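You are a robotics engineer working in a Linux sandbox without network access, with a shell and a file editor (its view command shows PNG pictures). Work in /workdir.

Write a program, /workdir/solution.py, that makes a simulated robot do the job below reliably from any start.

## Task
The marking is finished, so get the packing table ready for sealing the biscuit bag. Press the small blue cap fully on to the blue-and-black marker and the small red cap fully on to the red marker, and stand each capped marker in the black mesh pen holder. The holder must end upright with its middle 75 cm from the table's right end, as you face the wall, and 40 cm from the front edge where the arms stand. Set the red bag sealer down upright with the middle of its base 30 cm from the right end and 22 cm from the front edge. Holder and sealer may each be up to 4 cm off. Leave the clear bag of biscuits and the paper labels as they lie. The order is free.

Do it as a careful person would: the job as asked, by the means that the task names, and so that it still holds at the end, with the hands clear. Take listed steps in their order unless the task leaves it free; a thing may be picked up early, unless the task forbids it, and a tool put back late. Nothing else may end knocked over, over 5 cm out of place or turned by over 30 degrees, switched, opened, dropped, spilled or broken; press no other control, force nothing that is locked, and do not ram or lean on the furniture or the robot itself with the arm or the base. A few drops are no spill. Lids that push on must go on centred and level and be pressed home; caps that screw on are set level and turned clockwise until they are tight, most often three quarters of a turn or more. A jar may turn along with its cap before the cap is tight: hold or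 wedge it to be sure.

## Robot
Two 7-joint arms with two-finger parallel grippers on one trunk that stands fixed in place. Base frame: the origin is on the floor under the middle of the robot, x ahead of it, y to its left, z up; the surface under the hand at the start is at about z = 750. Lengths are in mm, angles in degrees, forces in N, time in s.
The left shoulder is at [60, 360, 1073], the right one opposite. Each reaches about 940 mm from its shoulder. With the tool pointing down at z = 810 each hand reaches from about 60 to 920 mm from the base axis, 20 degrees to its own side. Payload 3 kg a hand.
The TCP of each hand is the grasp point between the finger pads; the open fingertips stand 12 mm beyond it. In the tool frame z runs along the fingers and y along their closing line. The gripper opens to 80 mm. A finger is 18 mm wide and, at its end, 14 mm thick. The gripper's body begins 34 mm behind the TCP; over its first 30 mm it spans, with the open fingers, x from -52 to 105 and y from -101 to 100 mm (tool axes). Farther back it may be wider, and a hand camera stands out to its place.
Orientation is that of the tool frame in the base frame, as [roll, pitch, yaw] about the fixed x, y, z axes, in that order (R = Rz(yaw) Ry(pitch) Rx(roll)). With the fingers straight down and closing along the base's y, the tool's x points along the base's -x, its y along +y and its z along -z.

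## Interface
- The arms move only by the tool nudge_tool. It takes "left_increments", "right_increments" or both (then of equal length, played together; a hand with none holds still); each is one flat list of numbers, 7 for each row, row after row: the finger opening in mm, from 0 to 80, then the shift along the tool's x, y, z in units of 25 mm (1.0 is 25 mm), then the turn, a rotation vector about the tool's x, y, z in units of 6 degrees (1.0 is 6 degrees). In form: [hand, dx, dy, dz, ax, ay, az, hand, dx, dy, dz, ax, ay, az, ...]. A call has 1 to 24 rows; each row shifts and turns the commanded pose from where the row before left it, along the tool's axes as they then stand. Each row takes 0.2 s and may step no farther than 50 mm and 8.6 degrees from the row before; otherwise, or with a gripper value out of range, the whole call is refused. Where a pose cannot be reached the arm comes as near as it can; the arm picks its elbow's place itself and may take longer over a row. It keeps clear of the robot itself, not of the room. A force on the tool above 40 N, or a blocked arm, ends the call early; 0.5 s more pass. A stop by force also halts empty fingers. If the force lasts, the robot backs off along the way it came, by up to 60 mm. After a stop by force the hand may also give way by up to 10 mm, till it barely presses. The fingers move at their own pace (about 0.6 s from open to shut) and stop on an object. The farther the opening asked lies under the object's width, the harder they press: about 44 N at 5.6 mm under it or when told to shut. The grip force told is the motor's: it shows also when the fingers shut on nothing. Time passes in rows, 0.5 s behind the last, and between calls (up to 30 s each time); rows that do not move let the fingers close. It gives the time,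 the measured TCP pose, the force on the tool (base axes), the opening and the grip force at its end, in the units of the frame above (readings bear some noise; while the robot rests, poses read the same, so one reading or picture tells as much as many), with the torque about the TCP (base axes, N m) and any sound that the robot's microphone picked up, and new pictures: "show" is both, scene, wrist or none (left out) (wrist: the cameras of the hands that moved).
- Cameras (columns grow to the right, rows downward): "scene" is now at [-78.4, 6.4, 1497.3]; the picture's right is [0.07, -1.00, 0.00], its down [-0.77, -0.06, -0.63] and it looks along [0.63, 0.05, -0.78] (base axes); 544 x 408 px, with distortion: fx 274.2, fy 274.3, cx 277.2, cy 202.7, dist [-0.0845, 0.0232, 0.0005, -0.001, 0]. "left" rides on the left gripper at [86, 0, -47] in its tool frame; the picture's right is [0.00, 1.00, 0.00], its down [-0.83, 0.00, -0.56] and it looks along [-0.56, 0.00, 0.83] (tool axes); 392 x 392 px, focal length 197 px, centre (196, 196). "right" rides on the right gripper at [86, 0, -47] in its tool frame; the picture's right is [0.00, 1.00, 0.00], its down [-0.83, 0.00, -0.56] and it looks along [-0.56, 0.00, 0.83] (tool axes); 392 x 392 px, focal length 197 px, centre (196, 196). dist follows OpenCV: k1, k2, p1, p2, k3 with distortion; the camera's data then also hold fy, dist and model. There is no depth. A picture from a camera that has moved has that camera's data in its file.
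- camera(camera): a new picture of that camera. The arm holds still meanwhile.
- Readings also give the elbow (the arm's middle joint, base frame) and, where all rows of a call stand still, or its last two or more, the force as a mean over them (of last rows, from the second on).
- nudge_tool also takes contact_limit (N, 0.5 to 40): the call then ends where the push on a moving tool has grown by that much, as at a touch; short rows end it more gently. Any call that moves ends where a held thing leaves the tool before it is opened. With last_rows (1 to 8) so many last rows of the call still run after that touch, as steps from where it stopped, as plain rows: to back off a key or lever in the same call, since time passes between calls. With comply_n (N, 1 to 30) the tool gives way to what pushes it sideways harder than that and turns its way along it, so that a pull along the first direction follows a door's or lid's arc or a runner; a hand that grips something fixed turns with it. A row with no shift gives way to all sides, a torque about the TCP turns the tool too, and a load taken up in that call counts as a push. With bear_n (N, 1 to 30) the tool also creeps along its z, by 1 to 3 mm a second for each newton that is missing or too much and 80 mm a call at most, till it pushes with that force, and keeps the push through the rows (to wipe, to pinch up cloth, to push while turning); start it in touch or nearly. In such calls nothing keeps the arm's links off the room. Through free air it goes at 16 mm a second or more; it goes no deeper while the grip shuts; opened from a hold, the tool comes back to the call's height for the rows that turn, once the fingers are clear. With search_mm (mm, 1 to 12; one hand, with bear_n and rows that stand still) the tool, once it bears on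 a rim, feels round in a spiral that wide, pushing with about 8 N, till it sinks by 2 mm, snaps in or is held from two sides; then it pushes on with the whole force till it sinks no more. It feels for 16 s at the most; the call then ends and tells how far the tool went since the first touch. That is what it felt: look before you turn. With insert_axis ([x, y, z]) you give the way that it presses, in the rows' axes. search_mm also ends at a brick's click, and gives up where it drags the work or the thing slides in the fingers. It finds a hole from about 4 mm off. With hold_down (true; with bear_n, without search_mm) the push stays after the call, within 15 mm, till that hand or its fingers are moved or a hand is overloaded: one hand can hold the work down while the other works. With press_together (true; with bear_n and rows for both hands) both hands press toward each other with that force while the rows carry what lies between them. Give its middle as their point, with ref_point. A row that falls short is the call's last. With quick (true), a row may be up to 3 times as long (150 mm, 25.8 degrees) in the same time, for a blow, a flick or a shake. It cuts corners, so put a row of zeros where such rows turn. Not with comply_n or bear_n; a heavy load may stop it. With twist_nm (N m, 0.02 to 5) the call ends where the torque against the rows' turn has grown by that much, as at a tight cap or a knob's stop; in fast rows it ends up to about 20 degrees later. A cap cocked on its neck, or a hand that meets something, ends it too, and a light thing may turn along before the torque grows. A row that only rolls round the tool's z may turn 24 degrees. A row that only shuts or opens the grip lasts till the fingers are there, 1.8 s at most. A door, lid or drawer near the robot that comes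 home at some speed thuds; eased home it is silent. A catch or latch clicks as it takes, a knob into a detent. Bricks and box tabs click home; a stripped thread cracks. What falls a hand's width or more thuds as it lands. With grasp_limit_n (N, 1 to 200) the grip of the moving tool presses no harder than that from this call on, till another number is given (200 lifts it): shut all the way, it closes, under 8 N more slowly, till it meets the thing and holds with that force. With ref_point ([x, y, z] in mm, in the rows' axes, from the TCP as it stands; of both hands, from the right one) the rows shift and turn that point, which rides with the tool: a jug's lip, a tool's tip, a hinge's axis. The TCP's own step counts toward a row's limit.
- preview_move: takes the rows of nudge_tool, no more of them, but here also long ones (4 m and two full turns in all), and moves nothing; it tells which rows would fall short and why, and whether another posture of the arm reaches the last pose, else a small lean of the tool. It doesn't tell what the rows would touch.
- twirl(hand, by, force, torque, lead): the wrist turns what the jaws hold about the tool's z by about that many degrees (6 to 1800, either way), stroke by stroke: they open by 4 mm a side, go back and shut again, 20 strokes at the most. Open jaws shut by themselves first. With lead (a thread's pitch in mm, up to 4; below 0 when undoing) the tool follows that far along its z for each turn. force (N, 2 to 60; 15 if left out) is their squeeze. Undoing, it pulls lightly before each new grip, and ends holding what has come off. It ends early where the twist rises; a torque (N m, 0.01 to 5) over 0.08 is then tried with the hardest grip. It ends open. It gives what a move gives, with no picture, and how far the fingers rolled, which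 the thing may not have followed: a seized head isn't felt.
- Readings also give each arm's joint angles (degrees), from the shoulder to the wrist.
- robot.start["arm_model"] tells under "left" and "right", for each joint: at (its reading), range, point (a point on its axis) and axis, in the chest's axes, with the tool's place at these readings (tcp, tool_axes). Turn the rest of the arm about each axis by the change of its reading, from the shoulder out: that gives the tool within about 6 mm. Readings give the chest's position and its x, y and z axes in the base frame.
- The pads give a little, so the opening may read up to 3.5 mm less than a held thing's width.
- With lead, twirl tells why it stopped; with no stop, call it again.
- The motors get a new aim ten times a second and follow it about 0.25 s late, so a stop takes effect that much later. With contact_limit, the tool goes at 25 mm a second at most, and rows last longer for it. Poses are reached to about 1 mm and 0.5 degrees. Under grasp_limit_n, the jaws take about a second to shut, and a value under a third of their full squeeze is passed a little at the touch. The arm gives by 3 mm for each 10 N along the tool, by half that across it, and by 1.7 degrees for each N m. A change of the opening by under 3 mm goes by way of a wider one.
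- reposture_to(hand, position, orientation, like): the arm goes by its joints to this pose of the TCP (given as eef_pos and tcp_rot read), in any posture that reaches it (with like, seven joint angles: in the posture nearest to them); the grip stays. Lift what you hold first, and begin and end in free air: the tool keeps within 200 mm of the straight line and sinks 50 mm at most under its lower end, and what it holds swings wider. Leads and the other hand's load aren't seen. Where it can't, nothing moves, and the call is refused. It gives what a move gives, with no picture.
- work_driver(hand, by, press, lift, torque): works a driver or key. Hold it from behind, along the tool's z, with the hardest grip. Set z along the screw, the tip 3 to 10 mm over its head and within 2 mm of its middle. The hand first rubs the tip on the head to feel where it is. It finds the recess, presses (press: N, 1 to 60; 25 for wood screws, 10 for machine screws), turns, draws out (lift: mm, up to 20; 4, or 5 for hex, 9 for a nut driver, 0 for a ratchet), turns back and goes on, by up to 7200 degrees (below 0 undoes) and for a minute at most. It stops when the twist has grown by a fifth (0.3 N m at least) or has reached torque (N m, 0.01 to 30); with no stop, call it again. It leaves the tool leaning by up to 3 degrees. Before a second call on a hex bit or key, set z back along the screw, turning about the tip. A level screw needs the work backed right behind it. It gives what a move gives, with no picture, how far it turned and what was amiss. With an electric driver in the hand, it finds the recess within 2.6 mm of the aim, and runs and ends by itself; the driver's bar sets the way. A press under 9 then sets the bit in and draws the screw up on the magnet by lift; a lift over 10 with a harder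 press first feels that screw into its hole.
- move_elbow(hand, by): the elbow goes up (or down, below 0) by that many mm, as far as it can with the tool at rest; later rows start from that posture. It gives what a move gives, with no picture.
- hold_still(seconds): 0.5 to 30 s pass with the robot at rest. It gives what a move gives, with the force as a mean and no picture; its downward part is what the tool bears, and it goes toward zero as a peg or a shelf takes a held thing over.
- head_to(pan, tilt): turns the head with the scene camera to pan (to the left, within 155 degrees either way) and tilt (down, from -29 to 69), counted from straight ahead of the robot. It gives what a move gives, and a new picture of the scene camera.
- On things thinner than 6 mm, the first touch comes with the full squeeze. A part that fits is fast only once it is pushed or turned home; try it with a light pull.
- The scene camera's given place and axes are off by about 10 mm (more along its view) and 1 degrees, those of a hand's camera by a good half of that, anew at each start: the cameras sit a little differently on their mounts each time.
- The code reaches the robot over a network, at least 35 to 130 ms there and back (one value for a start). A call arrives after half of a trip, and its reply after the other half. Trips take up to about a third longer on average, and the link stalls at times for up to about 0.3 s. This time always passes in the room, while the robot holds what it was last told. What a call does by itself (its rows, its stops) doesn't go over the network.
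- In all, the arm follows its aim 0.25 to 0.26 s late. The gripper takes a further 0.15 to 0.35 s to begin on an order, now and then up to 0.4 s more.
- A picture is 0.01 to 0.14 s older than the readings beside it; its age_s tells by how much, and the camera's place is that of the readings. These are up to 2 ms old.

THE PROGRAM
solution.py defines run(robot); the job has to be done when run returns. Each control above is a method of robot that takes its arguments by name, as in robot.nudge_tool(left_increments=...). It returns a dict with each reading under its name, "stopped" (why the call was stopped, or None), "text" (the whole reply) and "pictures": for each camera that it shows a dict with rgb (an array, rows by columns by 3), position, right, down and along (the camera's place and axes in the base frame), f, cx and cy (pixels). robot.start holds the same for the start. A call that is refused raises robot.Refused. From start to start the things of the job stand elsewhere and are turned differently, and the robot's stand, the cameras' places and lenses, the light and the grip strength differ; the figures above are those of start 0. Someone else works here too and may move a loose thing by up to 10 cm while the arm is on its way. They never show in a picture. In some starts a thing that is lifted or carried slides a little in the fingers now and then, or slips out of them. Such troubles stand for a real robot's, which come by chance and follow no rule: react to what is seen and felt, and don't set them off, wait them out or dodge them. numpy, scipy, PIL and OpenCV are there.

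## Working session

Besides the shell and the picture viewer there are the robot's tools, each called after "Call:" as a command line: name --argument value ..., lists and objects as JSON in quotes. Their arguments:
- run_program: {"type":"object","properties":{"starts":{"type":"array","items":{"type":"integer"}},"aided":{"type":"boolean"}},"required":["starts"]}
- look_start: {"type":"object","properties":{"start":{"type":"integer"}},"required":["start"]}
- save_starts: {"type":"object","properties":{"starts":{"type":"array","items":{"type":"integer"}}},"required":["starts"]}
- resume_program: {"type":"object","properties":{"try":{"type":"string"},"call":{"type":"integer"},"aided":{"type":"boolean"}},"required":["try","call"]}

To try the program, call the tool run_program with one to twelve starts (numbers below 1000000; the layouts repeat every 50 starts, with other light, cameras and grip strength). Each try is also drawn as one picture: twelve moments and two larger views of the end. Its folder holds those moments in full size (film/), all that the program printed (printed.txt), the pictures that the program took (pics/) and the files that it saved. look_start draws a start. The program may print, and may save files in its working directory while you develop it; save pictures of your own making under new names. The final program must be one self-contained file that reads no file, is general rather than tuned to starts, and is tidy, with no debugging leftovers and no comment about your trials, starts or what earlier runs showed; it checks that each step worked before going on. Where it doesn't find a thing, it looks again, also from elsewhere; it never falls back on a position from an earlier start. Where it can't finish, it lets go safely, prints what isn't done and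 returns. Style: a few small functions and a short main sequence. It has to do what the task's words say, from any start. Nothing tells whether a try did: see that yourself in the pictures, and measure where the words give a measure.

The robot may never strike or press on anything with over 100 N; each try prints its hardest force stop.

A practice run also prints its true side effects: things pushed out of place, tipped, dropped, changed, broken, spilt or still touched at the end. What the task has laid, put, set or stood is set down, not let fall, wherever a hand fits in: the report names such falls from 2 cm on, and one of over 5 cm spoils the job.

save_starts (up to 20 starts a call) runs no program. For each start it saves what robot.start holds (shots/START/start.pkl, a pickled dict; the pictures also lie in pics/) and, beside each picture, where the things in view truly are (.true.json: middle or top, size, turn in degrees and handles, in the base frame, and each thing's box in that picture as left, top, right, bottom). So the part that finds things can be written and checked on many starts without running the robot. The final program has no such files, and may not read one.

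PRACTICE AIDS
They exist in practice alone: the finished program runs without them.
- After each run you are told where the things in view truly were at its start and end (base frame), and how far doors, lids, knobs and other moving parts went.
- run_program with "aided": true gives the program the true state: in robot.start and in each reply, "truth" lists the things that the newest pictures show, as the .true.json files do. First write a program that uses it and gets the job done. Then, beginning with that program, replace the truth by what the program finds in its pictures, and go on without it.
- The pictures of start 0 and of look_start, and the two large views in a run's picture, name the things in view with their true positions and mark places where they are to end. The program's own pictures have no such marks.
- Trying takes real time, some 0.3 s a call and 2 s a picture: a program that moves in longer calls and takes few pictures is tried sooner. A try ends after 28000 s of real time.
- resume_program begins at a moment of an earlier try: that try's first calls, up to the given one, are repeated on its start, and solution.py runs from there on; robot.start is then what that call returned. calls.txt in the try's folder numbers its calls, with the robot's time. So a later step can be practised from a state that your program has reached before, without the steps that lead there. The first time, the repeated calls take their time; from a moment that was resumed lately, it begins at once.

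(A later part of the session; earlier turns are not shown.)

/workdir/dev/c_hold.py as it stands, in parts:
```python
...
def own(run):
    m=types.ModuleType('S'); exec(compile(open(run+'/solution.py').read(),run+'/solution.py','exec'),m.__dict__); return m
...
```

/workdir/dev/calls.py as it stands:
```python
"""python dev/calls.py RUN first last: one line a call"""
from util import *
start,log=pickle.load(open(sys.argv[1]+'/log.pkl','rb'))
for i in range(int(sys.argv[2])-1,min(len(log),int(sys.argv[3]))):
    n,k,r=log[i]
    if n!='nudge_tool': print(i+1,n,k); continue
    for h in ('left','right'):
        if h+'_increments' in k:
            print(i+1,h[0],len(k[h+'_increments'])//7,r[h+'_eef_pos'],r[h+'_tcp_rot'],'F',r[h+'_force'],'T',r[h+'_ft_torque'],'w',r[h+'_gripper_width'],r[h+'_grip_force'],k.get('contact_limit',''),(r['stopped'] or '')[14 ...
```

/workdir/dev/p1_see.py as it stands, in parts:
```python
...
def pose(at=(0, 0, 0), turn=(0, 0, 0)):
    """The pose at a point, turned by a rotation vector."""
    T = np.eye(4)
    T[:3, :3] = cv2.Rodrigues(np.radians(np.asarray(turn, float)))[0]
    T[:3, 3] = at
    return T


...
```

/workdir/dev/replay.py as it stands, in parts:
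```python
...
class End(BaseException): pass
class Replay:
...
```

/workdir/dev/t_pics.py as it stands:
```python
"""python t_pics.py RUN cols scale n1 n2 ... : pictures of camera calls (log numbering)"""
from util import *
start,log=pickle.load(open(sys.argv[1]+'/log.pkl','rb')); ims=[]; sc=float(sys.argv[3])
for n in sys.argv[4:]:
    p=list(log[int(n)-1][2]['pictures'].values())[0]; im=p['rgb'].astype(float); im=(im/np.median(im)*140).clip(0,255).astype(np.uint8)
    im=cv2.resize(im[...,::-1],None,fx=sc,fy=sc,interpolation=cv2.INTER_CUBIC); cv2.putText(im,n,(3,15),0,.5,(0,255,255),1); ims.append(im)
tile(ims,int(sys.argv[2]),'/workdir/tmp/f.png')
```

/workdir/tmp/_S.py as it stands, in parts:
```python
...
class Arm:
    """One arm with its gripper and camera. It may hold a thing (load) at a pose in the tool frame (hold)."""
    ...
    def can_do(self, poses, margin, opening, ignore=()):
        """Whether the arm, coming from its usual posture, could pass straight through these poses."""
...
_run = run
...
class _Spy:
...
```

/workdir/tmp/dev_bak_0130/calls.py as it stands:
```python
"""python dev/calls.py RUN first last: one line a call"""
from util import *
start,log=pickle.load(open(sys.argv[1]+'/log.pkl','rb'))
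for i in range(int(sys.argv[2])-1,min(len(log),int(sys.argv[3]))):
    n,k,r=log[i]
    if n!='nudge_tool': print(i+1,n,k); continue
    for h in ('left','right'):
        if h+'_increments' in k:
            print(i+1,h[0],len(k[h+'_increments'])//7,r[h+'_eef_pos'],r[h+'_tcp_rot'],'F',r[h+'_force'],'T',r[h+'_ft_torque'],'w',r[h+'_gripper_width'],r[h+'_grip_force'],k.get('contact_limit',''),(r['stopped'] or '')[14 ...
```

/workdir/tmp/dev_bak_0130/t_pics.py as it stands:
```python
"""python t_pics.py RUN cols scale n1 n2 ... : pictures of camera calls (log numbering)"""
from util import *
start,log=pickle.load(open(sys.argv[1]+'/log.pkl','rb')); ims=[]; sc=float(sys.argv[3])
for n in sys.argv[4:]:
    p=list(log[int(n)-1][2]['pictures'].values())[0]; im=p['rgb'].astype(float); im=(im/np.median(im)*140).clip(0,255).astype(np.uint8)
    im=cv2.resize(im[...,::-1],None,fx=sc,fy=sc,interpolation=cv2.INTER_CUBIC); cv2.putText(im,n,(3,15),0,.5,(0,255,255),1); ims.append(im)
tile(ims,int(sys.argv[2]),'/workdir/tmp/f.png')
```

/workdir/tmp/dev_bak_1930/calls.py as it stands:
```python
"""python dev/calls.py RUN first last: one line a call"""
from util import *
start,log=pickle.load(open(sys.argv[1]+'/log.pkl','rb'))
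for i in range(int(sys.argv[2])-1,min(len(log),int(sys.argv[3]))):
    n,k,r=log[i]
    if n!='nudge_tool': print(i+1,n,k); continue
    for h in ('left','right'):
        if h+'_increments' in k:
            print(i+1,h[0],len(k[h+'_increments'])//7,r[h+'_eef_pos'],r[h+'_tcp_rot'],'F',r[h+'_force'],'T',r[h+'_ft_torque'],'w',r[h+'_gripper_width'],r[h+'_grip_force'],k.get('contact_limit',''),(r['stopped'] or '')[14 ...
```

Call:
run_program --starts '[45314,601785,689787,281928,248702,442225,116705,553708,503713,998106]'

```text
start 45314: the program ran to its end; ended at 310 s after 163 calls; force stops 0; side effects: none; picture: runs/034_start45314/film.png
truly, at the start (base frame, mm): mesh pen holder middle [654.0, 328.0, 796.0], turned -92.0 degrees; packing table top [690.0, 50.0, 750.0], turned -90.0 degrees; blue marker pen middle [405.0, 130.0, 755.0], turned -90.0 degrees; red marker pen middle [535.0, -200.0, 755.0], turned -90.0 degrees; bag sealer middle [743.0, -309.0, 789.0], turned -43.0 degrees; sealer arm middle [692.0, -261.0, 919.0], turned to 0.1 degrees (shut 0.0, open 70.0); sticky label middle [570.0, 237.0, 752.0], turned -59.0 degrees; backing paper middle [570.0, 237.0, 750.0], turned -59.0 degrees; blue marker cap middle [600.0, 150.0, 763.0], turned -90.0 degrees; red marker cap middle [570.0, -150.0, 763.0], turned -90.0 degrees; pillow biscuit middle [540.0, 16.0, 767.0], turned 23.0 degrees; chocolate tart middle [554.0, 18.0, 756.0], turned -72.0 degrees; pillow biscuit middle [509.0, 21.0, 755.0], turned -69.0 degrees; pillow biscuit middle [527.0, 15.0, 755.0], turned 16.0 degrees; pillow biscuit middle [587.0, 4.0, 755.0], turned -52.0 degrees; pillow biscuit middle [534.0, -6.0, 765.0], turned 32.0 degrees
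truly, at the end (base frame, mm): mesh pen holder middle [749.0, 136.0, 796.0], turned -92.0 degrees; packing table top [690.0, 50.0, 750.0], turned -90.0 degrees; blue marker pen middle [723.0, 164.0, 818.0], turned 141.0 degrees; red marker pen middle [721.0, 109.0, 818.0], turned -35.0 degrees; bag sealer middle [572.0, -320.0, 791.0], turned -46.0 degrees; sealer arm middle [521.0, -277.0, 920.0], turned to 2.6 degrees (shut 0.0, open 70.0); blue marker cap middle [712.0, 176.0, 871.0], turned -87.0 degrees; sticky label middle [570.0, 237.0, 752.0], turned -59.0 degrees; pillow biscuit middle [544.0, -56.0, 755.0], turned -102.0 degrees; chocolate tart middle [560.0, -32.0, 766.0], turned -33.0 degrees; pillow biscuit middle [540.0, 16.0, 767.0], turned 23.0 degrees; pillow biscuit middle [509.0, 21.0, 755.0], turned -69.0 degrees; pillow biscuit middle [527.0, 15.0, 755.0], turned 16.0 degrees; chocolate tart middle [554.0, 18.0, 756.0], turned -72.0 degrees; pillow biscuit middle [584.0, -20.0, 755.0], turned -60.0 degrees
truly, parts that move: sealer arm turns from 0 (shut) to 70 (open) degrees: 0.1 at the start, -0 to 2.6 on the way, 2.6 at the end; sealer timer dial turns from 0 (shut) to 270 (open) degrees: 77.1 at the start, 77.1 to 77.1 on the way, 77.1 at the end
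126 SETBACK the right arm met something on its way do>do>carry>set_down>reach
The table is ready.
calls 163 pics 35 cpu 37

start 601785: the program ran to its end; ended at 276 s after 145 calls; force stops 0; side effects: none; picture: runs/034_start601785/film.png
truly, at the start (base frame, mm): mesh pen holder middle [737.0, 341.0, 796.0], turned -59.0 degrees; packing table top [740.0, 100.0, 750.0], turned -90.0 degrees; blue marker pen middle [455.0, 180.0, 755.0], turned -90.0 degrees; red marker pen middle [585.0, -150.0, 755.0], turned -90.0 degrees; bag sealer middle [785.0, -264.0, 789.0], turned -78.0 degrees; sealer arm middle [771.0, -195.0, 919.0], turned to 0.1 degrees (shut 0.0, open 70.0); red marker cap middle [620.0, -100.0, 763.0], turned -90.0 degrees; pillow biscuit middle [594.0, -6.0, 755.0], turned -102.0 degrees; chocolate tart middle [610.0, 18.0, 766.0], turned -33.0 degrees; pillow biscuit middle [599.0, 14.0, 755.0], turned -68.0 degrees; pillow biscuit middle [584.0, 44.0, 765.0], turned 32.0 degrees; pillow biscuit middle [584.0, 33.0, 755.0], turned -3.0 degrees; pillow biscuit middle [590.0, 66.0, 767.0], turned 23.0 degrees; pillow biscuit middle [604.0, 40.0, 755.0], turned 20.0 degrees; pillow biscuit middle [582.0, 50.0, 755.0], turned 27.0 degrees; pillow biscuit middle [634.0, 30.0, 755.0], turned -60.0 degrees
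truly, at the end (base frame, mm): mesh pen holder middle [798.0, 186.0, 796.0], turned -59.0 degrees; packing table top [740.0, 100.0, 750.0], turned -90.0 degrees; blue marker pen middle [788.0, 148.0, 818.0], turned 166.0 degrees; red marker pen middle [808.0, 223.0, 818.0], turned -8.0 degrees; bag sealer middle [621.0, -271.0, 789.0], turned -79.0 degrees; sealer arm middle [608.0, -204.0, 919.0], turned to 0.9 degrees (shut 0.0, open 70.0); sealer timer dial middle [645.0, -397.0, 780.0], turned to 77.1 degrees (shut 0.0, open 270.0); sticky label middle [620.0, 287.0, 752.0], turned -59.0 degrees; red marker cap middle [810.0, 238.0, 872.0], turned -65.0 degrees; pillow biscuit middle [559.0, 70.0, 755.0], turned -69.0 degrees; blue marker cap middle [785.0, 133.0, 872.0], turned -81.0 degrees; pillow biscuit middle [590.0, 66.0, 767.0], turned 23.0 degrees; pillow biscuit middle [577.0, 65.0, 755.0], turned 16.0 degrees; chocolate tart middle [604.0, 68.0, 756.0], turned -72.0 degrees; pillow biscuit middle [584.0, 44.0, 765.0], turned 32.0 degrees; pillow biscuit middle [582.0, 50.0, 755.0], turned 27.0 degrees
truly, parts that move: sealer arm turns from 0 (shut) to 70 (open) degrees: 0.1 at the start, 0 to 0.9 on the way, 0.9 at the end; sealer timer dial turns from 0 (shut) to 270 (open) degrees: 77.1 at the start, 77.1 to 77.1 on the way, 77.1 at the end; sealer switch pin slides from 0 (shut) to 5 (open) mm: -0 at the start, -0 to -0 on the way, -0 at the end
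The table is ready.
calls 145 pics 30 cpu 31

start 689787: the program ran to its end; ended at 273 s after 141 calls; force stops 0; side effects: none; picture: runs/034_start689787/film.png
truly, at the start (base frame, mm): mesh pen holder middle [752.0, 341.0, 796.0], turned 93.0 degrees; packing table top [740.0, 50.0, 750.0], turned -90.0 degrees; blue marker pen middle [455.0, 130.0, 755.0], turned -90.0 degrees; red marker pen middle [585.0, -200.0, 755.0], turned -90.0 degrees; bag sealer middle [860.0, -197.0, 789.0], turned -57.0 degrees; red marker cap middle [620.0, -150.0, 763.0], turned -90.0 degrees; pillow biscuit middle [594.0, -56.0, 755.0], turned -102.0 degrees; chocolate tart middle [610.0, -32.0, 766.0], turned -33.0 degrees; sealer arm middle [822.0, -138.0, 919.0], turned to 0.1 degrees (shut 0.0, open 70.0); pillow biscuit middle [599.0, -36.0, 755.0], turned -68.0 degrees; sticky label middle [620.0, 237.0, 752.0], turned -59.0 degrees; blue marker cap middle [650.0, 150.0, 763.0], turned -90.0 degrees; pillow biscuit middle [584.0, -6.0, 765.0], turned 32.0 degrees; pillow biscuit middle [584.0, -17.0, 755.0], turned -3.0 degrees; pillow biscuit middle [582.0, 0.0, 755.0], turned 27.0 degrees; pillow biscuit middle [604.0, -10.0, 755.0], turned 20.0 degrees
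truly, at the end (base frame, mm): mesh pen holder middle [799.0, 135.0, 796.0], turned 94.0 degrees; packing table top [740.0, 50.0, 750.0], turned -90.0 degrees; blue marker pen middle [770.0, 161.0, 818.0], turned -173.0 degrees; red marker pen middle [773.0, 106.0, 818.0], turned -14.0 degrees; bag sealer middle [637.0, -322.0, 789.0], turned -55.0 degrees; sealer arm middle [597.0, -265.0, 919.0], turned to 0.5 degrees (shut 0.0, open 70.0); sticky label middle [620.0, 237.0, 752.0], turned -59.0 degrees; blue marker cap middle [758.0, 171.0, 871.0], turned -80.0 degrees; red marker cap middle [763.0, 95.0, 872.0], turned -64.0 degrees; pillow biscuit middle [594.0, -56.0, 755.0], turned -102.0 degrees; chocolate tart middle [610.0, -32.0, 766.0], turned -33.0 degrees; pillow biscuit middle [559.0, 20.0, 755.0], turned -69.0 degrees; pillow biscuit middle [590.0, 16.0, 767.0], turned 23.0 degrees; pillow biscuit middle [634.0, -20.0, 755.0], turned -60.0 degrees
truly, parts that move: sealer arm turns from 0 (shut) to 70 (open) degrees: 0.1 at the start, -0 to 0.5 on the way, 0.5 at the end; sealer timer dial turns from 0 (shut) to 270 (open) degrees: 77.1 at the start, 77.1 to 77.1 on the way, 77.1 at the end
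The table is ready.
calls 141 pics 30 cpu 30

start 281928: the program ran to its end; ended at 260 s after 140 calls; force stops 0; side effects: none; picture: runs/034_start281928/film.png
truly, at the start (base frame, mm): mesh pen holder middle [728.0, 167.0, 796.0], turned 18.0 degrees; packing table top [740.0, 50.0, 750.0], turned -90.0 degrees; blue marker pen middle [455.0, 130.0, 755.0], turned -90.0 degrees; red marker pen middle [585.0, -200.0, 755.0], turned -90.0 degrees; bag sealer middle [743.0, -405.0, 789.0], turned -96.0 degrees; sealer arm middle [750.0, -335.0, 919.0], turned to 0.1 degrees (shut 0.0, open 70.0); red marker cap middle [620.0, -150.0, 763.0], turned -90.0 degrees; blue marker cap middle [650.0, 150.0, 763.0], turned -90.0 degrees; sticky label middle [620.0, 237.0, 752.0], turned -59.0 degrees; pillow biscuit middle [594.0, -56.0, 755.0], turned -102.0 degrees; chocolate tart middle [610.0, -32.0, 766.0], turned -33.0 degrees; pillow biscuit middle [590.0, 16.0, 767.0], turned 23.0 degrees; pillow biscuit middle [559.0, 20.0, 755.0], turned -69.0 degrees; pillow biscuit middle [584.0, -6.0, 765.0], turned 32.0 degrees; pillow biscuit middle [577.0, 15.0, 755.0], turned 16.0 degrees; pillow biscuit middle [584.0, -17.0, 755.0], turned -3.0 degrees
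truly, at the end (base frame, mm): mesh pen holder middle [803.0, 136.0, 796.0], turned 19.0 degrees; packing table top [740.0, 50.0, 750.0], turned -90.0 degrees; blue marker pen middle [768.0, 153.0, 818.0], turned 178.0 degrees; red marker pen middle [786.0, 101.0, 818.0], turned -28.0 degrees; bag sealer middle [622.0, -325.0, 789.0], turned -97.0 degrees; sealer arm middle [630.0, -255.0, 919.0], turned to 0.1 degrees (shut 0.0, open 70.0); sticky label middle [620.0, 237.0, 752.0], turned -59.0 degrees; blue marker cap middle [754.0, 159.0, 872.0], turned -64.0 degrees; sealer timer dial middle [608.0, -452.0, 780.0], turned to 77.1 degrees (shut 0.0, open 270.0); pillow biscuit middle [594.0, -56.0, 755.0], turned -102.0 degrees; chocolate tart middle [610.0, -32.0, 766.0], turned -33.0 degrees; red marker cap middle [779.0, 88.0, 872.0], turned -76.0 degrees; pillow biscuit middle [559.0, 20.0, 755.0], turned -69.0 degrees; pillow biscuit middle [634.0, -20.0, 755.0], turned -60.0 degrees; pillow biscuit middle [590.0, 16.0, 767.0], turned 23.0 degrees; pillow biscuit middle [584.0, -6.0, 765.0], turned 32.0 degrees
truly, parts that move: sealer arm turns from 0 (shut) to 70 (open) degrees: 0.1 at the start, -0 to 0.1 on the way, 0.1 at the end; sealer switch pin slides from 0 (shut) to 5 (open) mm: -0 at the start, -0 to -0 on the way, -0 at the end; sealer timer dial turns from 0 (shut) to 270 (open) degrees: 77.1 at the start, 77.1 to 77.1 on the way, 77.1 at the end
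The table is ready.
calls 140 pics 30 cpu 33

start 248702: the program ran to its end; ended at 324 s after 167 calls; force stops 0; side effects: none; picture: runs/034_start248702/film.png
truly, at the start (base frame, mm): mesh pen holder middle [703.0, 298.0, 796.0], turned -77.0 degrees; packing table top [740.0, 50.0, 750.0], turned -90.0 degrees; blue marker pen middle [455.0, 130.0, 755.0], turned -90.0 degrees; red marker pen middle [585.0, -200.0, 755.0], turned -91.0 degrees; bag sealer middle [799.0, -219.0, 789.0], turned 49.0 degrees; sealer arm middle [753.0, -272.0, 919.0], turned to 0.1 degrees (shut 0.0, open 70.0); red marker cap middle [620.0, -150.0, 763.0], turned -90.0 degrees; pillow biscuit middle [594.0, -56.0, 755.0], turned -102.0 degrees; chocolate tart middle [610.0, -32.0, 766.0], turned -33.0 degrees; pillow biscuit middle [599.0, -36.0, 755.0], turned -68.0 degrees; pillow biscuit middle [584.0, -6.0, 765.0], turned 32.0 degrees; pillow biscuit middle [634.0, -20.0, 755.0], turned -60.0 degrees; pillow biscuit middle [584.0, -17.0, 755.0], turned -3.0 degrees; sticky label middle [620.0, 237.0, 752.0], turned -59.0 degrees; pillow biscuit middle [604.0, -10.0, 755.0], turned 20.0 degrees; blue marker cap middle [650.0, 150.0, 763.0], turned -90.0 degrees
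truly, at the end (base frame, mm): mesh pen holder middle [799.0, 133.0, 796.0], turned -76.0 degrees; packing table top [740.0, 50.0, 750.0], turned -90.0 degrees; blue marker pen middle [766.0, 152.0, 818.0], turned 176.0 degrees; red marker pen middle [779.0, 100.0, 818.0], turned -81.0 degrees; bag sealer middle [621.0, -310.0, 789.0], turned 49.0 degrees; sealer arm middle [575.0, -362.0, 919.0], turned to 0.3 degrees (shut 0.0, open 70.0); sticky label middle [620.0, 237.0, 752.0], turned -59.0 degrees; blue marker cap middle [752.0, 160.0, 871.0], turned -70.0 degrees; red marker cap middle [772.0, 87.0, 872.0], turned -81.0 degrees; pillow biscuit middle [594.0, -56.0, 755.0], turned -102.0 degrees; chocolate tart middle [610.0, -32.0, 766.0], turned -33.0 degrees; pillow biscuit middle [559.0, 20.0, 755.0], turned -69.0 degrees; pillow biscuit middle [590.0, 16.0, 767.0], turned 23.0 degrees
truly, parts that move: sealer arm turns from 0 (shut) to 70 (open) degrees: 0.1 at the start, -0 to 0.3 on the way, 0.3 at the end; sealer timer dial turns from 0 (shut) to 270 (open) degrees: 77.1 at the start, 77.1 to 77.1 on the way, 77.1 at the end; sealer switch pin slides from 0 (shut) to 5 (open) mm: -0 at the start, -0 to -0 on the way, -0 at the end
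83 SETBACK the red marker was missed do>do>cap_marker>fetch>pick
The table is ready.
calls 167 pics 35 cpu 36

start 442225: the program ran to its end; ended at 268 s after 146 calls; force stops 0; side effects: none; picture: runs/034_start442225/film.png
truly, at the start (base frame, mm): mesh pen holder middle [602.0, 327.0, 796.0], turned -33.0 degrees; packing table top [640.0, 50.0, 750.0], turned -90.0 degrees; blue marker pen middle [355.0, 130.0, 755.0], turned -90.0 degrees; red marker pen middle [485.0, -200.0, 755.0], turned -90.0 degrees; bag sealer middle [670.0, -323.0, 789.0], turned -92.0 degrees; sealer arm middle [672.0, -253.0, 920.0], turned to -0.0 degrees (shut 0.0, open 70.0); red marker cap middle [520.0, -150.0, 763.0], turned -90.0 degrees; pillow biscuit middle [494.0, -56.0, 755.0], turned -102.0 degrees; chocolate tart middle [510.0, -32.0, 766.0], turned -33.0 degrees; pillow biscuit middle [499.0, -36.0, 755.0], turned -68.0 degrees; pillow biscuit middle [484.0, -6.0, 765.0], turned 32.0 degrees; pillow biscuit middle [484.0, -17.0, 755.0], turned -3.0 degrees; pillow biscuit middle [534.0, -20.0, 755.0], turned -60.0 degrees; pillow biscuit middle [504.0, -10.0, 755.0], turned 20.0 degrees; pillow biscuit middle [522.0, -5.0, 755.0], turned -2.0 degrees; pillow biscuit middle [490.0, 16.0, 767.0], turned 23.0 degrees
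truly, at the end (base frame, mm): mesh pen holder middle [701.0, 133.0, 796.0], turned -32.0 degrees; packing table top [640.0, 50.0, 750.0], turned -90.0 degrees; blue marker pen middle [663.0, 124.0, 818.0], turned 169.0 degrees; red marker pen middle [692.0, 171.0, 818.0], turned -9.0 degrees; bag sealer middle [522.0, -332.0, 789.0], turned -92.0 degrees; sealer arm middle [524.0, -261.0, 919.0], turned to 0.1 degrees (shut 0.0, open 70.0); red marker cap middle [689.0, 185.0, 873.0], turned -67.0 degrees; blue marker cap middle [648.0, 121.0, 872.0], turned -85.0 degrees; sticky label middle [520.0, 237.0, 752.0], turned -59.0 degrees; sealer timer dial middle [518.0, -460.0, 780.0], turned to 77.1 degrees (shut 0.0, open 270.0); pillow biscuit middle [490.0, 16.0, 767.0], turned 23.0 degrees; pillow biscuit middle [459.0, 21.0, 755.0], turned -69.0 degrees; chocolate tart middle [504.0, 18.0, 756.0], turned -72.0 degrees; pillow biscuit middle [477.0, 15.0, 755.0], turned 16.0 degrees; pillow biscuit middle [484.0, -6.0, 765.0], turned 32.0 degrees; chocolate tart middle [510.0, -32.0, 766.0], turned -33.0 degrees
truly, parts that move: sealer arm turns from 0 (shut) to 70 (open) degrees: -0 at the start, -0 to 0.1 on the way, 0.1 at the end; sealer timer dial turns from 0 (shut) to 270 (open) degrees: 77.1 at the start, 77.1 to 77.1 on the way, 77.1 at the end; sealer switch pin slides from 0 (shut) to 5 (open) mm: -0 at the start, -0 to -0 on the way, -0 at the end
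The table is ready.
calls 146 pics 30 cpu 24

start 116705: the program ran to its end; ended at 273 s after 147 calls; force stops 0; side effects: none; picture: runs/034_start116705/film.png
truly, at the start (base frame, mm): mesh pen holder middle [707.0, 379.0, 796.0], turned 123.0 degrees; packing table top [690.0, 100.0, 750.0], turned -90.0 degrees; blue marker pen middle [405.0, 180.0, 755.0], turned -90.0 degrees; red marker pen middle [535.0, -150.0, 755.0], turned -90.0 degrees; bag sealer middle [796.0, -241.0, 789.0], turned -15.0 degrees; sealer arm middle [728.0, -222.0, 919.0], turned to 0.1 degrees (shut 0.0, open 70.0); red marker cap middle [570.0, -100.0, 763.0], turned -90.0 degrees; sticky label middle [570.0, 287.0, 752.0], turned -59.0 degrees; blue marker cap middle [600.0, 200.0, 763.0], turned -90.0 degrees; pillow biscuit middle [544.0, -6.0, 755.0], turned -102.0 degrees; chocolate tart middle [560.0, 18.0, 766.0], turned -33.0 degrees; pillow biscuit middle [549.0, 14.0, 755.0], turned -68.0 degrees; pillow biscuit middle [534.0, 44.0, 765.0], turned 32.0 degrees; pillow biscuit middle [584.0, 30.0, 755.0], turned -60.0 degrees; pillow biscuit middle [534.0, 33.0, 755.0], turned -3.0 degrees; pillow biscuit middle [554.0, 40.0, 755.0], turned 20.0 degrees
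truly, at the end (base frame, mm): mesh pen holder middle [747.0, 181.0, 796.0], turned 124.0 degrees; packing table top [690.0, 100.0, 750.0], turned -90.0 degrees; blue marker pen middle [754.0, 219.0, 818.0], turned 151.0 degrees; red marker pen middle [740.0, 143.0, 818.0], turned -7.0 degrees; bag sealer middle [568.0, -269.0, 791.0], turned -16.0 degrees; sealer arm middle [502.0, -253.0, 919.0], turned to 2.0 degrees (shut 0.0, open 70.0); sealer timer dial middle [691.0, -304.0, 783.0], turned to 77.1 degrees (shut 0.0, open 270.0); sticky label middle [570.0, 287.0, 752.0], turned -59.0 degrees; blue marker cap middle [758.0, 234.0, 872.0], turned -77.0 degrees; red marker cap middle [737.0, 128.0, 872.0], turned -61.0 degrees; pillow biscuit middle [540.0, 66.0, 767.0], turned 23.0 degrees; pillow biscuit middle [509.0, 71.0, 755.0], turned -69.0 degrees; pillow biscuit middle [527.0, 65.0, 755.0], turned 16.0 degrees; chocolate tart middle [554.0, 68.0, 756.0], turned -72.0 degrees; pillow biscuit middle [534.0, 44.0, 765.0], turned 32.0 degrees; pillow biscuit middle [532.0, 50.0, 755.0], turned 27.0 degrees
truly, parts that move: sealer arm turns from 0 (shut) to 70 (open) degrees: 0.1 at the start, -0 to 2.8 on the way, 2 at the end; sealer timer dial turns from 0 (shut) to 270 (open) degrees: 77.1 at the start, 77.1 to 77.1 on the way, 77.1 at the end
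The table is ready.
calls 147 pics 30 cpu 35

start 553708: the program ran to its end; ended at 404 s after 223 calls; force stops 0; side effects: none; picture: runs/034_start553708/film.png
truly, at the start (base frame, mm): mesh pen holder middle [749.0, 348.0, 796.0], turned 109.0 degrees; packing table top [740.0, 50.0, 750.0], turned -90.0 degrees; blue marker pen middle [455.0, 130.0, 755.0], turned -90.0 degrees; red marker pen middle [585.0, -200.0, 755.0], turned -90.0 degrees; bag sealer middle [830.0, -320.0, 789.0], turned -58.0 degrees; sticky label middle [620.0, 237.0, 752.0], turned -59.0 degrees; blue marker cap middle [650.0, 150.0, 763.0], turned -90.0 degrees; sealer arm middle [793.0, -261.0, 920.0], turned to 0.1 degrees (shut 0.0, open 70.0); red marker cap middle [620.0, -150.0, 763.0], turned -90.0 degrees; pillow biscuit middle [559.0, 20.0, 755.0], turned -69.0 degrees; pillow biscuit middle [590.0, 16.0, 767.0], turned 23.0 degrees; pillow biscuit middle [577.0, 15.0, 755.0], turned 16.0 degrees; chocolate tart middle [604.0, 18.0, 756.0], turned -72.0 degrees; pillow biscuit middle [584.0, -6.0, 765.0], turned 32.0 degrees; pillow biscuit middle [594.0, -56.0, 755.0], turned -102.0 degrees; pillow biscuit middle [582.0, 0.0, 755.0], turned 27.0 degrees
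truly, at the end (base frame, mm): mesh pen holder middle [799.0, 132.0, 796.0], turned 109.0 degrees; packing table top [740.0, 50.0, 750.0], turned -90.0 degrees; blue marker pen middle [764.0, 149.0, 818.0], turned 167.0 degrees; red marker pen middle [781.0, 97.0, 818.0], turned -31.0 degrees; bag sealer middle [622.0, -327.0, 789.0], turned -59.0 degrees; sealer arm middle [587.0, -269.0, 919.0], turned to 1.2 degrees (shut 0.0, open 70.0); sticky label middle [620.0, 237.0, 752.0], turned -59.0 degrees; blue marker cap middle [750.0, 156.0, 872.0], turned -66.0 degrees; red marker cap middle [776.0, 84.0, 873.0], turned -79.0 degrees; pillow biscuit middle [594.0, -56.0, 755.0], turned -102.0 degrees; chocolate tart middle [610.0, -32.0, 766.0], turned -33.0 degrees; pillow biscuit middle [559.0, 20.0, 755.0], turned -69.0 degrees; pillow biscuit middle [590.0, 16.0, 767.0], turned 23.0 degrees; pillow biscuit middle [634.0, -20.0, 755.0], turned -60.0 degrees
truly, parts that move: sealer arm turns from 0 (shut) to 70 (open) degrees: 0.1 at the start, 0 to 1.9 on the way, 1.2 at the end; sealer timer dial turns from 0 (shut) to 270 (open) degrees: 77.1 at the start, 77.1 to 77.1 on the way, 77.1 at the end
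132 SETBACK the right arm met something on its way do>do>carry>set_down>reach
156 SETBACK the right arm met something on its way do>do>carry>set_down>reach
182 SETBACK the right arm met something on its way do>do>carry>set_down>reach
208 SETBACK the right arm met something on its way do>do>carry>set_down>reach
The table is ready.
calls 223 pics 44 cpu 36

start 503713: the program ran to its end; ended at 284 s after 144 calls; force stops 0; side effects: none; picture: runs/034_start503713/film.png
truly, at the start (base frame, mm): mesh pen holder middle [747.0, 294.0, 796.0], turned -67.0 degrees; packing table top [740.0, 50.0, 750.0], turned -90.0 degrees; blue marker pen middle [455.0, 130.0, 755.0], turned -90.0 degrees; red marker pen middle [585.0, -200.0, 755.0], turned -90.0 degrees; bag sealer middle [838.0, -249.0, 789.0], turned -72.0 degrees; sealer arm middle [816.0, -182.0, 920.0], turned to 0.0 degrees (shut 0.0, open 70.0); red marker cap middle [620.0, -150.0, 763.0], turned -90.0 degrees; chocolate tart middle [610.0, -32.0, 766.0], turned -33.0 degrees; pillow biscuit middle [594.0, -56.0, 755.0], turned -102.0 degrees; pillow biscuit middle [584.0, -6.0, 765.0], turned 32.0 degrees; pillow biscuit middle [634.0, -20.0, 755.0], turned -60.0 degrees; pillow biscuit middle [584.0, -17.0, 755.0], turned -3.0 degrees; pillow biscuit middle [604.0, -10.0, 755.0], turned 20.0 degrees; pillow biscuit middle [622.0, -5.0, 755.0], turned -2.0 degrees; pillow biscuit middle [590.0, 16.0, 767.0], turned 23.0 degrees; biscuit bag middle [657.0, 1.0, 755.0]
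truly, at the end (base frame, mm): mesh pen holder middle [796.0, 134.0, 796.0], turned -67.0 degrees; packing table top [740.0, 50.0, 750.0], turned -90.0 degrees; blue marker pen middle [781.0, 97.0, 818.0], turned 165.0 degrees; red marker pen middle [761.0, 149.0, 818.0], turned 11.0 degrees; bag sealer middle [618.0, -328.0, 789.0], turned -72.0 degrees; sealer arm middle [596.0, -262.0, 919.0], turned to 0.5 degrees (shut 0.0, open 70.0); red marker cap middle [746.0, 154.0, 872.0], turned -44.0 degrees; sticky label middle [620.0, 237.0, 752.0], turned -59.0 degrees; blue marker cap middle [776.0, 85.0, 873.0], turned -89.0 degrees; pillow biscuit middle [594.0, -56.0, 755.0], turned -102.0 degrees; chocolate tart middle [610.0, -32.0, 766.0], turned -33.0 degrees; pillow biscuit middle [559.0, 20.0, 755.0], turned -69.0 degrees; pillow biscuit middle [590.0, 16.0, 767.0], turned 23.0 degrees
truly, parts that move: sealer arm turns from 0 (shut) to 70 (open) degrees: 0 at the start, 0 to 0.5 on the way, 0.5 at the end; sealer timer dial turns from 0 (shut) to 270 (open) degrees: 77.1 at the start, 77.1 to 77.1 on the way, 77.1 at the end; sealer switch pin slides from 0 (shut) to 5 (open) mm: -0 at the start, -0 to -0 on the way, -0 at the end
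97 miss (0, 0) 19.6 F [-0.  -0.1  0. ]
101 miss (0, 2) 22.2 F [ 0.2  0.3 -0.9]
The table is ready.
calls 144 pics 30 cpu 31

start 998106: the program ran to its end; ended at 523 s after 283 calls; force stops 0; side effects: none; picture: runs/034_start998106/film.png
truly, at the start (base frame, mm): mesh pen holder middle [608.0, 336.0, 796.0], turned -108.0 degrees; packing table top [640.0, 50.0, 750.0], turned -90.0 degrees; blue marker pen middle [355.0, 130.0, 755.0], turned -90.0 degrees; red marker pen middle [485.0, -200.0, 755.0], turned -90.0 degrees; bag sealer middle [729.0, -262.0, 789.0], turned -30.0 degrees; sealer arm middle [668.0, -227.0, 919.0], turned to 0.1 degrees (shut 0.0, open 70.0); sticky label middle [519.0, 237.0, 752.0], turned -59.0 degrees; backing paper middle [519.0, 237.0, 750.0], turned -59.0 degrees; red marker cap middle [520.0, -150.0, 763.0], turned -90.0 degrees; blue marker cap middle [550.0, 150.0, 763.0], turned -90.0 degrees; chocolate tart middle [510.0, -32.0, 766.0], turned -33.0 degrees; pillow biscuit middle [494.0, -56.0, 755.0], turned -102.0 degrees; pillow biscuit middle [534.0, -20.0, 755.0], turned -60.0 degrees; pillow biscuit middle [484.0, -6.0, 765.0], turned 32.0 degrees; pillow biscuit middle [484.0, -17.0, 755.0], turned -3.0 degrees; pillow biscuit middle [504.0, -10.0, 755.0], turned 20.0 degrees
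truly, at the end (base frame, mm): mesh pen holder middle [699.0, 133.0, 796.0], turned -107.0 degrees; packing table top [640.0, 50.0, 750.0], turned -90.0 degrees; blue marker pen middle [664.0, 115.0, 818.0], turned 141.0 degrees; red marker pen middle [734.0, 153.0, 819.0], turned 145.0 degrees; bag sealer middle [512.0, -311.0, 789.0], turned -30.0 degrees; sealer arm middle [451.0, -276.0, 920.0], turned to -0.0 degrees (shut 0.0, open 70.0); sticky label middle [520.0, 237.0, 752.0], turned -61.0 degrees; sealer timer dial middle [622.0, -376.0, 780.0], turned to 77.1 degrees (shut 0.0, open 270.0); red marker cap middle [745.0, 157.0, 873.0], turned -57.0 degrees; pillow biscuit middle [490.0, 16.0, 767.0], turned 23.0 degrees; pillow biscuit middle [459.0, 21.0, 755.0], turned -69.0 degrees; chocolate tart middle [504.0, 18.0, 756.0], turned -72.0 degrees; pillow biscuit middle [477.0, 15.0, 755.0], turned 16.0 degrees; pillow biscuit middle [484.0, -6.0, 765.0], turned 32.0 degrees; chocolate tart middle [510.0, -32.0, 766.0], turned -33.0 degrees; pillow biscuit middle [494.0, -56.0, 755.0], turned -102.0 degrees
truly, parts that move: sealer arm turns from 0 (shut) to 70 (open) degrees: 0.1 at the start, -0 to 0.1 on the way, -0 at the end; sealer timer dial turns from 0 (shut) to 270 (open) degrees: 77.1 at the start, 77.1 to 77.1 on the way, 77.1 at the end
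123 miss (0, 0) 21.7 F [-1.3  0.3 -0. ]
129 miss (0, 2) 21.9 F [-1.1  0.6 -0.2]
135 miss (0, -2) 21.8 F [-0.5  0.4 -0.3]
146 miss (0, 0) 22.1 F [-1.1 -0.6 -1.1]
152 miss (1.8, 1) 22.1 F [ 0.3  0.4 -0.2]
158 miss (-1.8, -1) 22.1 F [-1.1 -0.7  0.4]
162 miss (1.8, -1) 22.0 F [-1.   0.6 -0.8]
165 miss (-1.8, 1) 22.2 F [-0.4  0.3 -1.2]
174 miss (0, 0) 22.1 F [-0.9  0.1 -0.1]
179 miss (0, 3.8) 22.1 F [-1.1 -0.6 -1.2]
185 miss (0, -3.8) 21.9 F [-1.3 -0.2 -0.5]
186 SETBACK the red cap did not go on do>do>cap_marker
The table is ready.
calls 283 pics 49 cpu 63
```

```bash
cd /workdir/dev; export OMP_NUM_THREADS=1 OPENBLAS_NUM_THREADS=1; for a in "130 132" "154 156" "180 182" "206 208"; do python calls.py ../runs/034_start553708 $a | cut -c1-150; done; echo; python calls.py ../runs/034_start998106 93 124 | cut -c1-135
```

```text
130 r 5 [808.0, -285.3, 1005.0] [-179.8, 0.1, 122.2] F [-0.2, 0.5, -1.1] T [-0.04, 0.02, 0.0] w 36.7 35.5  
131 r 3 [807.1, -286.0, 1026.9] [179.9, -0.1, 122.2] F [-0.3, 0.2, -9.5] T [0.22, 0.32, -0.03] w 36.7 35.7  
132 r 9 [729.2, -287.0, 1028.3] [179.9, 0.4, 122.2] F [-0.2, 0.0, 1.2] T [-0.01, 0.01, -0.01] w 40.2 0.0 5  4 (right hand): the force on the tool chan
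154 r 5 [727.6, -293.7, 1005.5] [179.9, -0.2, 121.6] F [1.0, 0.4, -0.3] T [-0.1, 0.01, 0.03] w 36.7 36.2  
155 r 3 [728.3, -294.2, 1027.6] [-179.9, -0.7, 121.5] F [0.5, -1.1, -7.9] T [0.1, 0.14, -0.06] w 36.7 36.2  
156 r 5 [709.6, -293.3, 1027.7] [179.7, 0.0, 121.6] F [-0.6, 0.0, 0.1] T [-0.02, -0.02, -0.03] w 40.2 0.0 5  1 (right hand): the force on the tool cha
180 r 5 [710.3, -293.2, 1005.5] [179.8, -0.1, 121.8] F [0.5, 1.0, 0.0] T [0.12, 0.02, -0.04] w 36.8 35.3  
181 r 3 [710.0, -293.3, 1026.2] [-179.8, -0.2, 121.7] F [0.6, -1.2, -9.2] T [0.03, 0.18, -0.02] w 36.8 35.6  
182 r 5 [629.2, -293.7, 1027.1] [179.6, 0.5, 121.7] F [-1.6, -0.9, 1.3] T [-0.04, 0.04, 0.01] w 41.5 0.6 5  5 (right hand): the force on the tool chan
206 r 5 [624.3, -291.7, 1004.8] [179.8, -0.2, 121.4] F [0.7, 0.7, -0.8] T [-0.03, 0.01, 0.01] w 36.8 35.5  
207 r 3 [624.6, -292.6, 1027.3] [179.9, -0.5, 121.3] F [0.3, -1.0, -9.6] T [0.12, 0.0, -0.02] w 36.8 35.9  
208 r 1 [601.8, -291.9, 1027.7] [179.7, 0.4, 121.6] F [0.2, -0.1, 0.6] T [0.03, 0.0, 0.0] w 40.1 0.0 5  1 (right hand): the force on the tool changed

93 l 6 [519.9, -149.3, 768.5] [-180.0, 0.0, 140.1] F [0.1, 1.1, 0.3] T [-0.03, 0.02, 0.0] w 28.4 0.1 3 
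94 l 5 [519.9, -149.3, 768.5] [-180.0, 0.0, 140.1] F [-0.5, -0.1, -0.3] T [-0.02, -0.02, -0.01] w 10.0 24.5  
95 l 3 [520.4, -148.9, 790.7] [-180.0, 0.0, 140.1] F [0.2, 0.3, -0.3] T [0.01, 0.01, -0.01] w 10.0 24.7  
96 l 19 [538.4, 223.8, 791.8] [180.0, 0.1, -129.9] F [-0.7, 0.6, 0.3] T [-0.01, 0.01, 0.03] w 10.0 24.8  
97 l 24 [534.8, 221.6, 771.4] [180.0, 0.1, -129.9] F [-0.1, -1.2, 1.7] T [0.01, 0.03, 0.01] w 10.0 25.2 2.5  15 (left hand): the force 
98 l 5 [534.9, 221.6, 771.3] [180.0, 0.1, -129.9] F [-0.3, -0.1, 0.4] T [-0.02, -0.02, -0.02] w 25.9 0.0  
99 l 4 [534.3, 222.1, 843.2] [180.0, 0.1, -129.9] F [0.4, 1.1, 0.1] T [0.0, -0.01, 0.01] w 25.9 0.1  
100 r 1 [519.8, -399.5, 814.8] [-179.9, 0.1, -135.0] F [0.8, -0.8, -0.3] T [-0.02, 0.0, -0.02] w 8.6 25.0  
101 l 10 [534.6, 223.3, 837.1] [179.9, 0.0, 159.9] F [0.0, -0.7, 1.7] T [0.05, -0.02, 0.0] w 27.9 0.0  
102 camera {'camera': 'left'}
103 l 11 [536.6, 237.3, 836.7] [-179.8, -31.9, 117.5] F [-0.3, -0.4, 0.6] T [0.0, 0.02, -0.01] w 27.9 0.1  
104 camera {'camera': 'left'}
105 l 2 [536.3, 238.8, 792.6] [-179.8, -31.9, 117.6] F [1.5, -0.5, 0.5] T [-0.02, -0.03, -0.01] w 27.9 0.1  
106 l 1 [536.3, 237.8, 793.3] [179.4, -32.2, 117.5] F [-0.5, -0.2, -0.6] T [-0.01, 0.0, 0.0] w 27.9 0.0  
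107 l 18 [538.6, 236.6, 765.4] [-179.7, -32.0, 117.5] F [-0.2, -0.2, 2.4] T [0.0, 0.02, 0.04] w 27.9 0.0 3  18 (left hand): the force o
108 l 5 [538.5, 236.1, 765.3] [-179.6, -31.9, 117.5] F [-1.8, -0.5, 3.1] T [-0.02, 0.04, 0.0] w 9.2 24.6  
109 l 3 [539.4, 236.6, 786.4] [-179.7, -32.0, 117.5] F [0.2, 0.7, 0.1] T [0.0, 0.01, 0.03] w 9.2 25.3  
110 r 1 [519.4, -399.5, 814.9] [-179.9, 0.1, -134.9] F [-0.8, 0.4, -0.8] T [-0.01, 0.03, -0.02] w 8.6 25.4  
111 l 24 [498.0, 53.2, 865.9] [-163.1, -24.7, -33.7] F [-0.1, 0.1, 0.7] T [-0.05, 0.0, 0.05] w 9.2 24.9  
112 l 20 [463.4, -98.7, 933.5] [-117.6, 36.6, -131.5] F [0.0, 0.1, -0.2] T [-0.01, 0.0, 0.01] w 9.2 25.1  
113 r 12 [479.6, -201.7, 841.2] [180.0, 44.8, -90.3] F [-0.6, 0.1, 0.0] T [0.03, 0.01, 0.0] w 8.6 24.4  
114 l 2 [499.8, -101.0, 878.4] [-117.7, 37.2, -131.4] F [-0.2, 0.6, -0.6] T [-0.03, -0.04, -0.04] w 9.2 25.0  
115 camera {'camera': 'left'}
116 l 2 [469.5, -118.1, 911.0] [-117.7, 36.5, -131.6] F [0.9, -0.3, -0.9] T [0.01, 0.01, 0.01] w 9.2 24.8  
117 camera {'camera': 'left'}
118 camera {'camera': 'right'}
119 l 1 [469.6, -130.8, 902.0] [-118.1, 36.8, -132.2] F [-0.5, -0.7, 0.6] T [0.01, 0.01, 0.0] w 9.2 25.2  
120 l 1 [469.4, -129.6, 901.7] [-118.1, 36.8, -132.2] F [0.7, 0.3, 0.5] T [-0.01, -0.02, 0.02] w 9.2 24.7  
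121 l 1 [470.4, -130.6, 902.2] [-118.5, 36.4, -131.9] F [0.2, 0.1, 0.1] T [-0.01, 0.01, 0.03] w 9.2 24.8  
122 l 1 [469.2, -129.4, 901.6] [-118.6, 37.0, -132.5] F [0.3, 0.3, 0.2] T [0.0, 0.03, 0.03] w 9.2 24.5  
123 l 8 [469.7, -137.1, 896.2] [-118.2, 36.6, -132.2] F [0.7, 1.0, 0.6] T [0.0, -0.01, -0.02] w 9.2 25.0 3  7 (left hand): the force on
124 l 2 [470.2, -127.1, 905.7] [-118.2, 36.6, -132.3] F [-0.4, -0.1, -0.3] T [0.01, 0.01, 0.0] w 9.2 24.8  
```

```bash
cd /workdir/dev; export OMP_NUM_THREADS=1 OPENBLAS_NUM_THREADS=1; python calls.py ../runs/034_start998106 80 92 | cut -c1-75; cat > t_reach.py <<'E'
from c_hold import *
import traceback
run=sys.argv[1]; a,b=int(sys.argv[2]),int(sys.argv[3])
S=own(run); pl=S.Arm.plan
def plan(self,options,*x,**k):
    n=len(S.SPY.log)
    if n>b: raise End('stop')
    st='>'.join(f.name for f in traceback.extract_stack()[3:-2])
    try: r=pl(self,options,*x,**k)
    except S.NoWay:
        if n>=a: print(n,self.side,'NOWAY',st,len(options),'can_do',sum(self.can_do(p,1,*x[:2]) for p in options), 'sealer',self.cell.things['sealer'].pose[:2,3], 'cap', self.cell.things['red cap'].pose[:3,3])
        raise
    if n>=a: print(n,self.side,'ok',st,r[0],options[r[0]][0][:3,3])
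    return r
S.Arm.plan=plan; S.DBG=lambda *a:None; S.SPY=S._Spy(Replay(run))
try: S._run(S.SPY)
except End as e: print(e)
E
python t_reach.py ../runs/034_start998106 80 104; python t_pics.py ../runs/034_start998106 3 1.3 8 102 104
```

```text
80 r 5 [485.4, -200.3, 763.1] [-179.9, 0.0, 179.8] F [-0.2, -0.5, -0.1] T [
81 r 3 [486.2, -199.5, 786.6] [-180.0, 0.0, 179.8] F [0.5, 0.4, -0.2] T [-0
82 r 6 [517.5, -400.7, 813.3] [180.0, 0.1, -135.8] F [-0.2, -0.1, 0.4] T [0
83 r 1 [521.0, -400.6, 814.9] [-179.9, 0.1, -134.5] F [0.2, -0.3, -0.8] T [
84 l 21 [525.9, -139.8, 836.6] [180.0, 0.1, 73.5] F [-0.8, 0.4, 0.9] T [-0.
85 camera {'camera': 'left'}
86 l 2 [517.8, -158.6, 832.1] [-179.8, -0.3, 69.1] F [0.3, -0.6, 0.1] T [-0
87 camera {'camera': 'left'}
88 l 10 [521.1, -150.2, 839.1] [179.9, 0.1, 140.4] F [0.5, -0.1, 0.8] T [-0
89 camera {'camera': 'left'}
90 l 2 [521.3, -148.7, 796.1] [179.9, 0.2, 139.7] F [0.0, 0.6, 0.9] T [0.03
91 l 1 [520.1, -149.7, 797.1] [-179.7, -0.1, 139.7] F [-0.1, 0.5, -0.1] T [
92 l 18 [520.5, -152.6, 768.1] [-180.0, 0.0, 140.1] F [-0.7, 0.0, -0.1] T [
81 right ok do>cap_marker>fetch>stand_by 0 [ 520. -400.  815.]
82 left NOWAY do>cap_marker>fetch>pick>approach 2 can_do 0 sealer [ 729.5 -260.1] cap [ 525.1 -143.1  754.9]
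82 right ok do>cap_marker>fetch>make_handy>stand_by 0 [ 520. -400.  815.]
83 left ok do>cap_marker>fetch>make_handy>pick>approach 0 [ 525.1 -143.1  832.7]
85 left ok do>cap_marker>fetch>make_handy>pick>approach 0 [ 518.  -158.   832.7]
87 left ok do>cap_marker>fetch>make_handy>pick>approach 0 [ 520.7 -150.7  838.5]
95 left ok do>cap_marker>fetch>make_handy>set_down 0 [536.4 223.3 790.5]
99 right ok do>cap_marker>fetch>stand_by 0 [ 520. -400.  815.]
100 left ok do>cap_marker>fetch>pick>approach 0 [535.4 222.3 838.5]
102 left ok do>cap_marker>fetch>pick>approach 0 [536.  238.2 835.1]
stop
```

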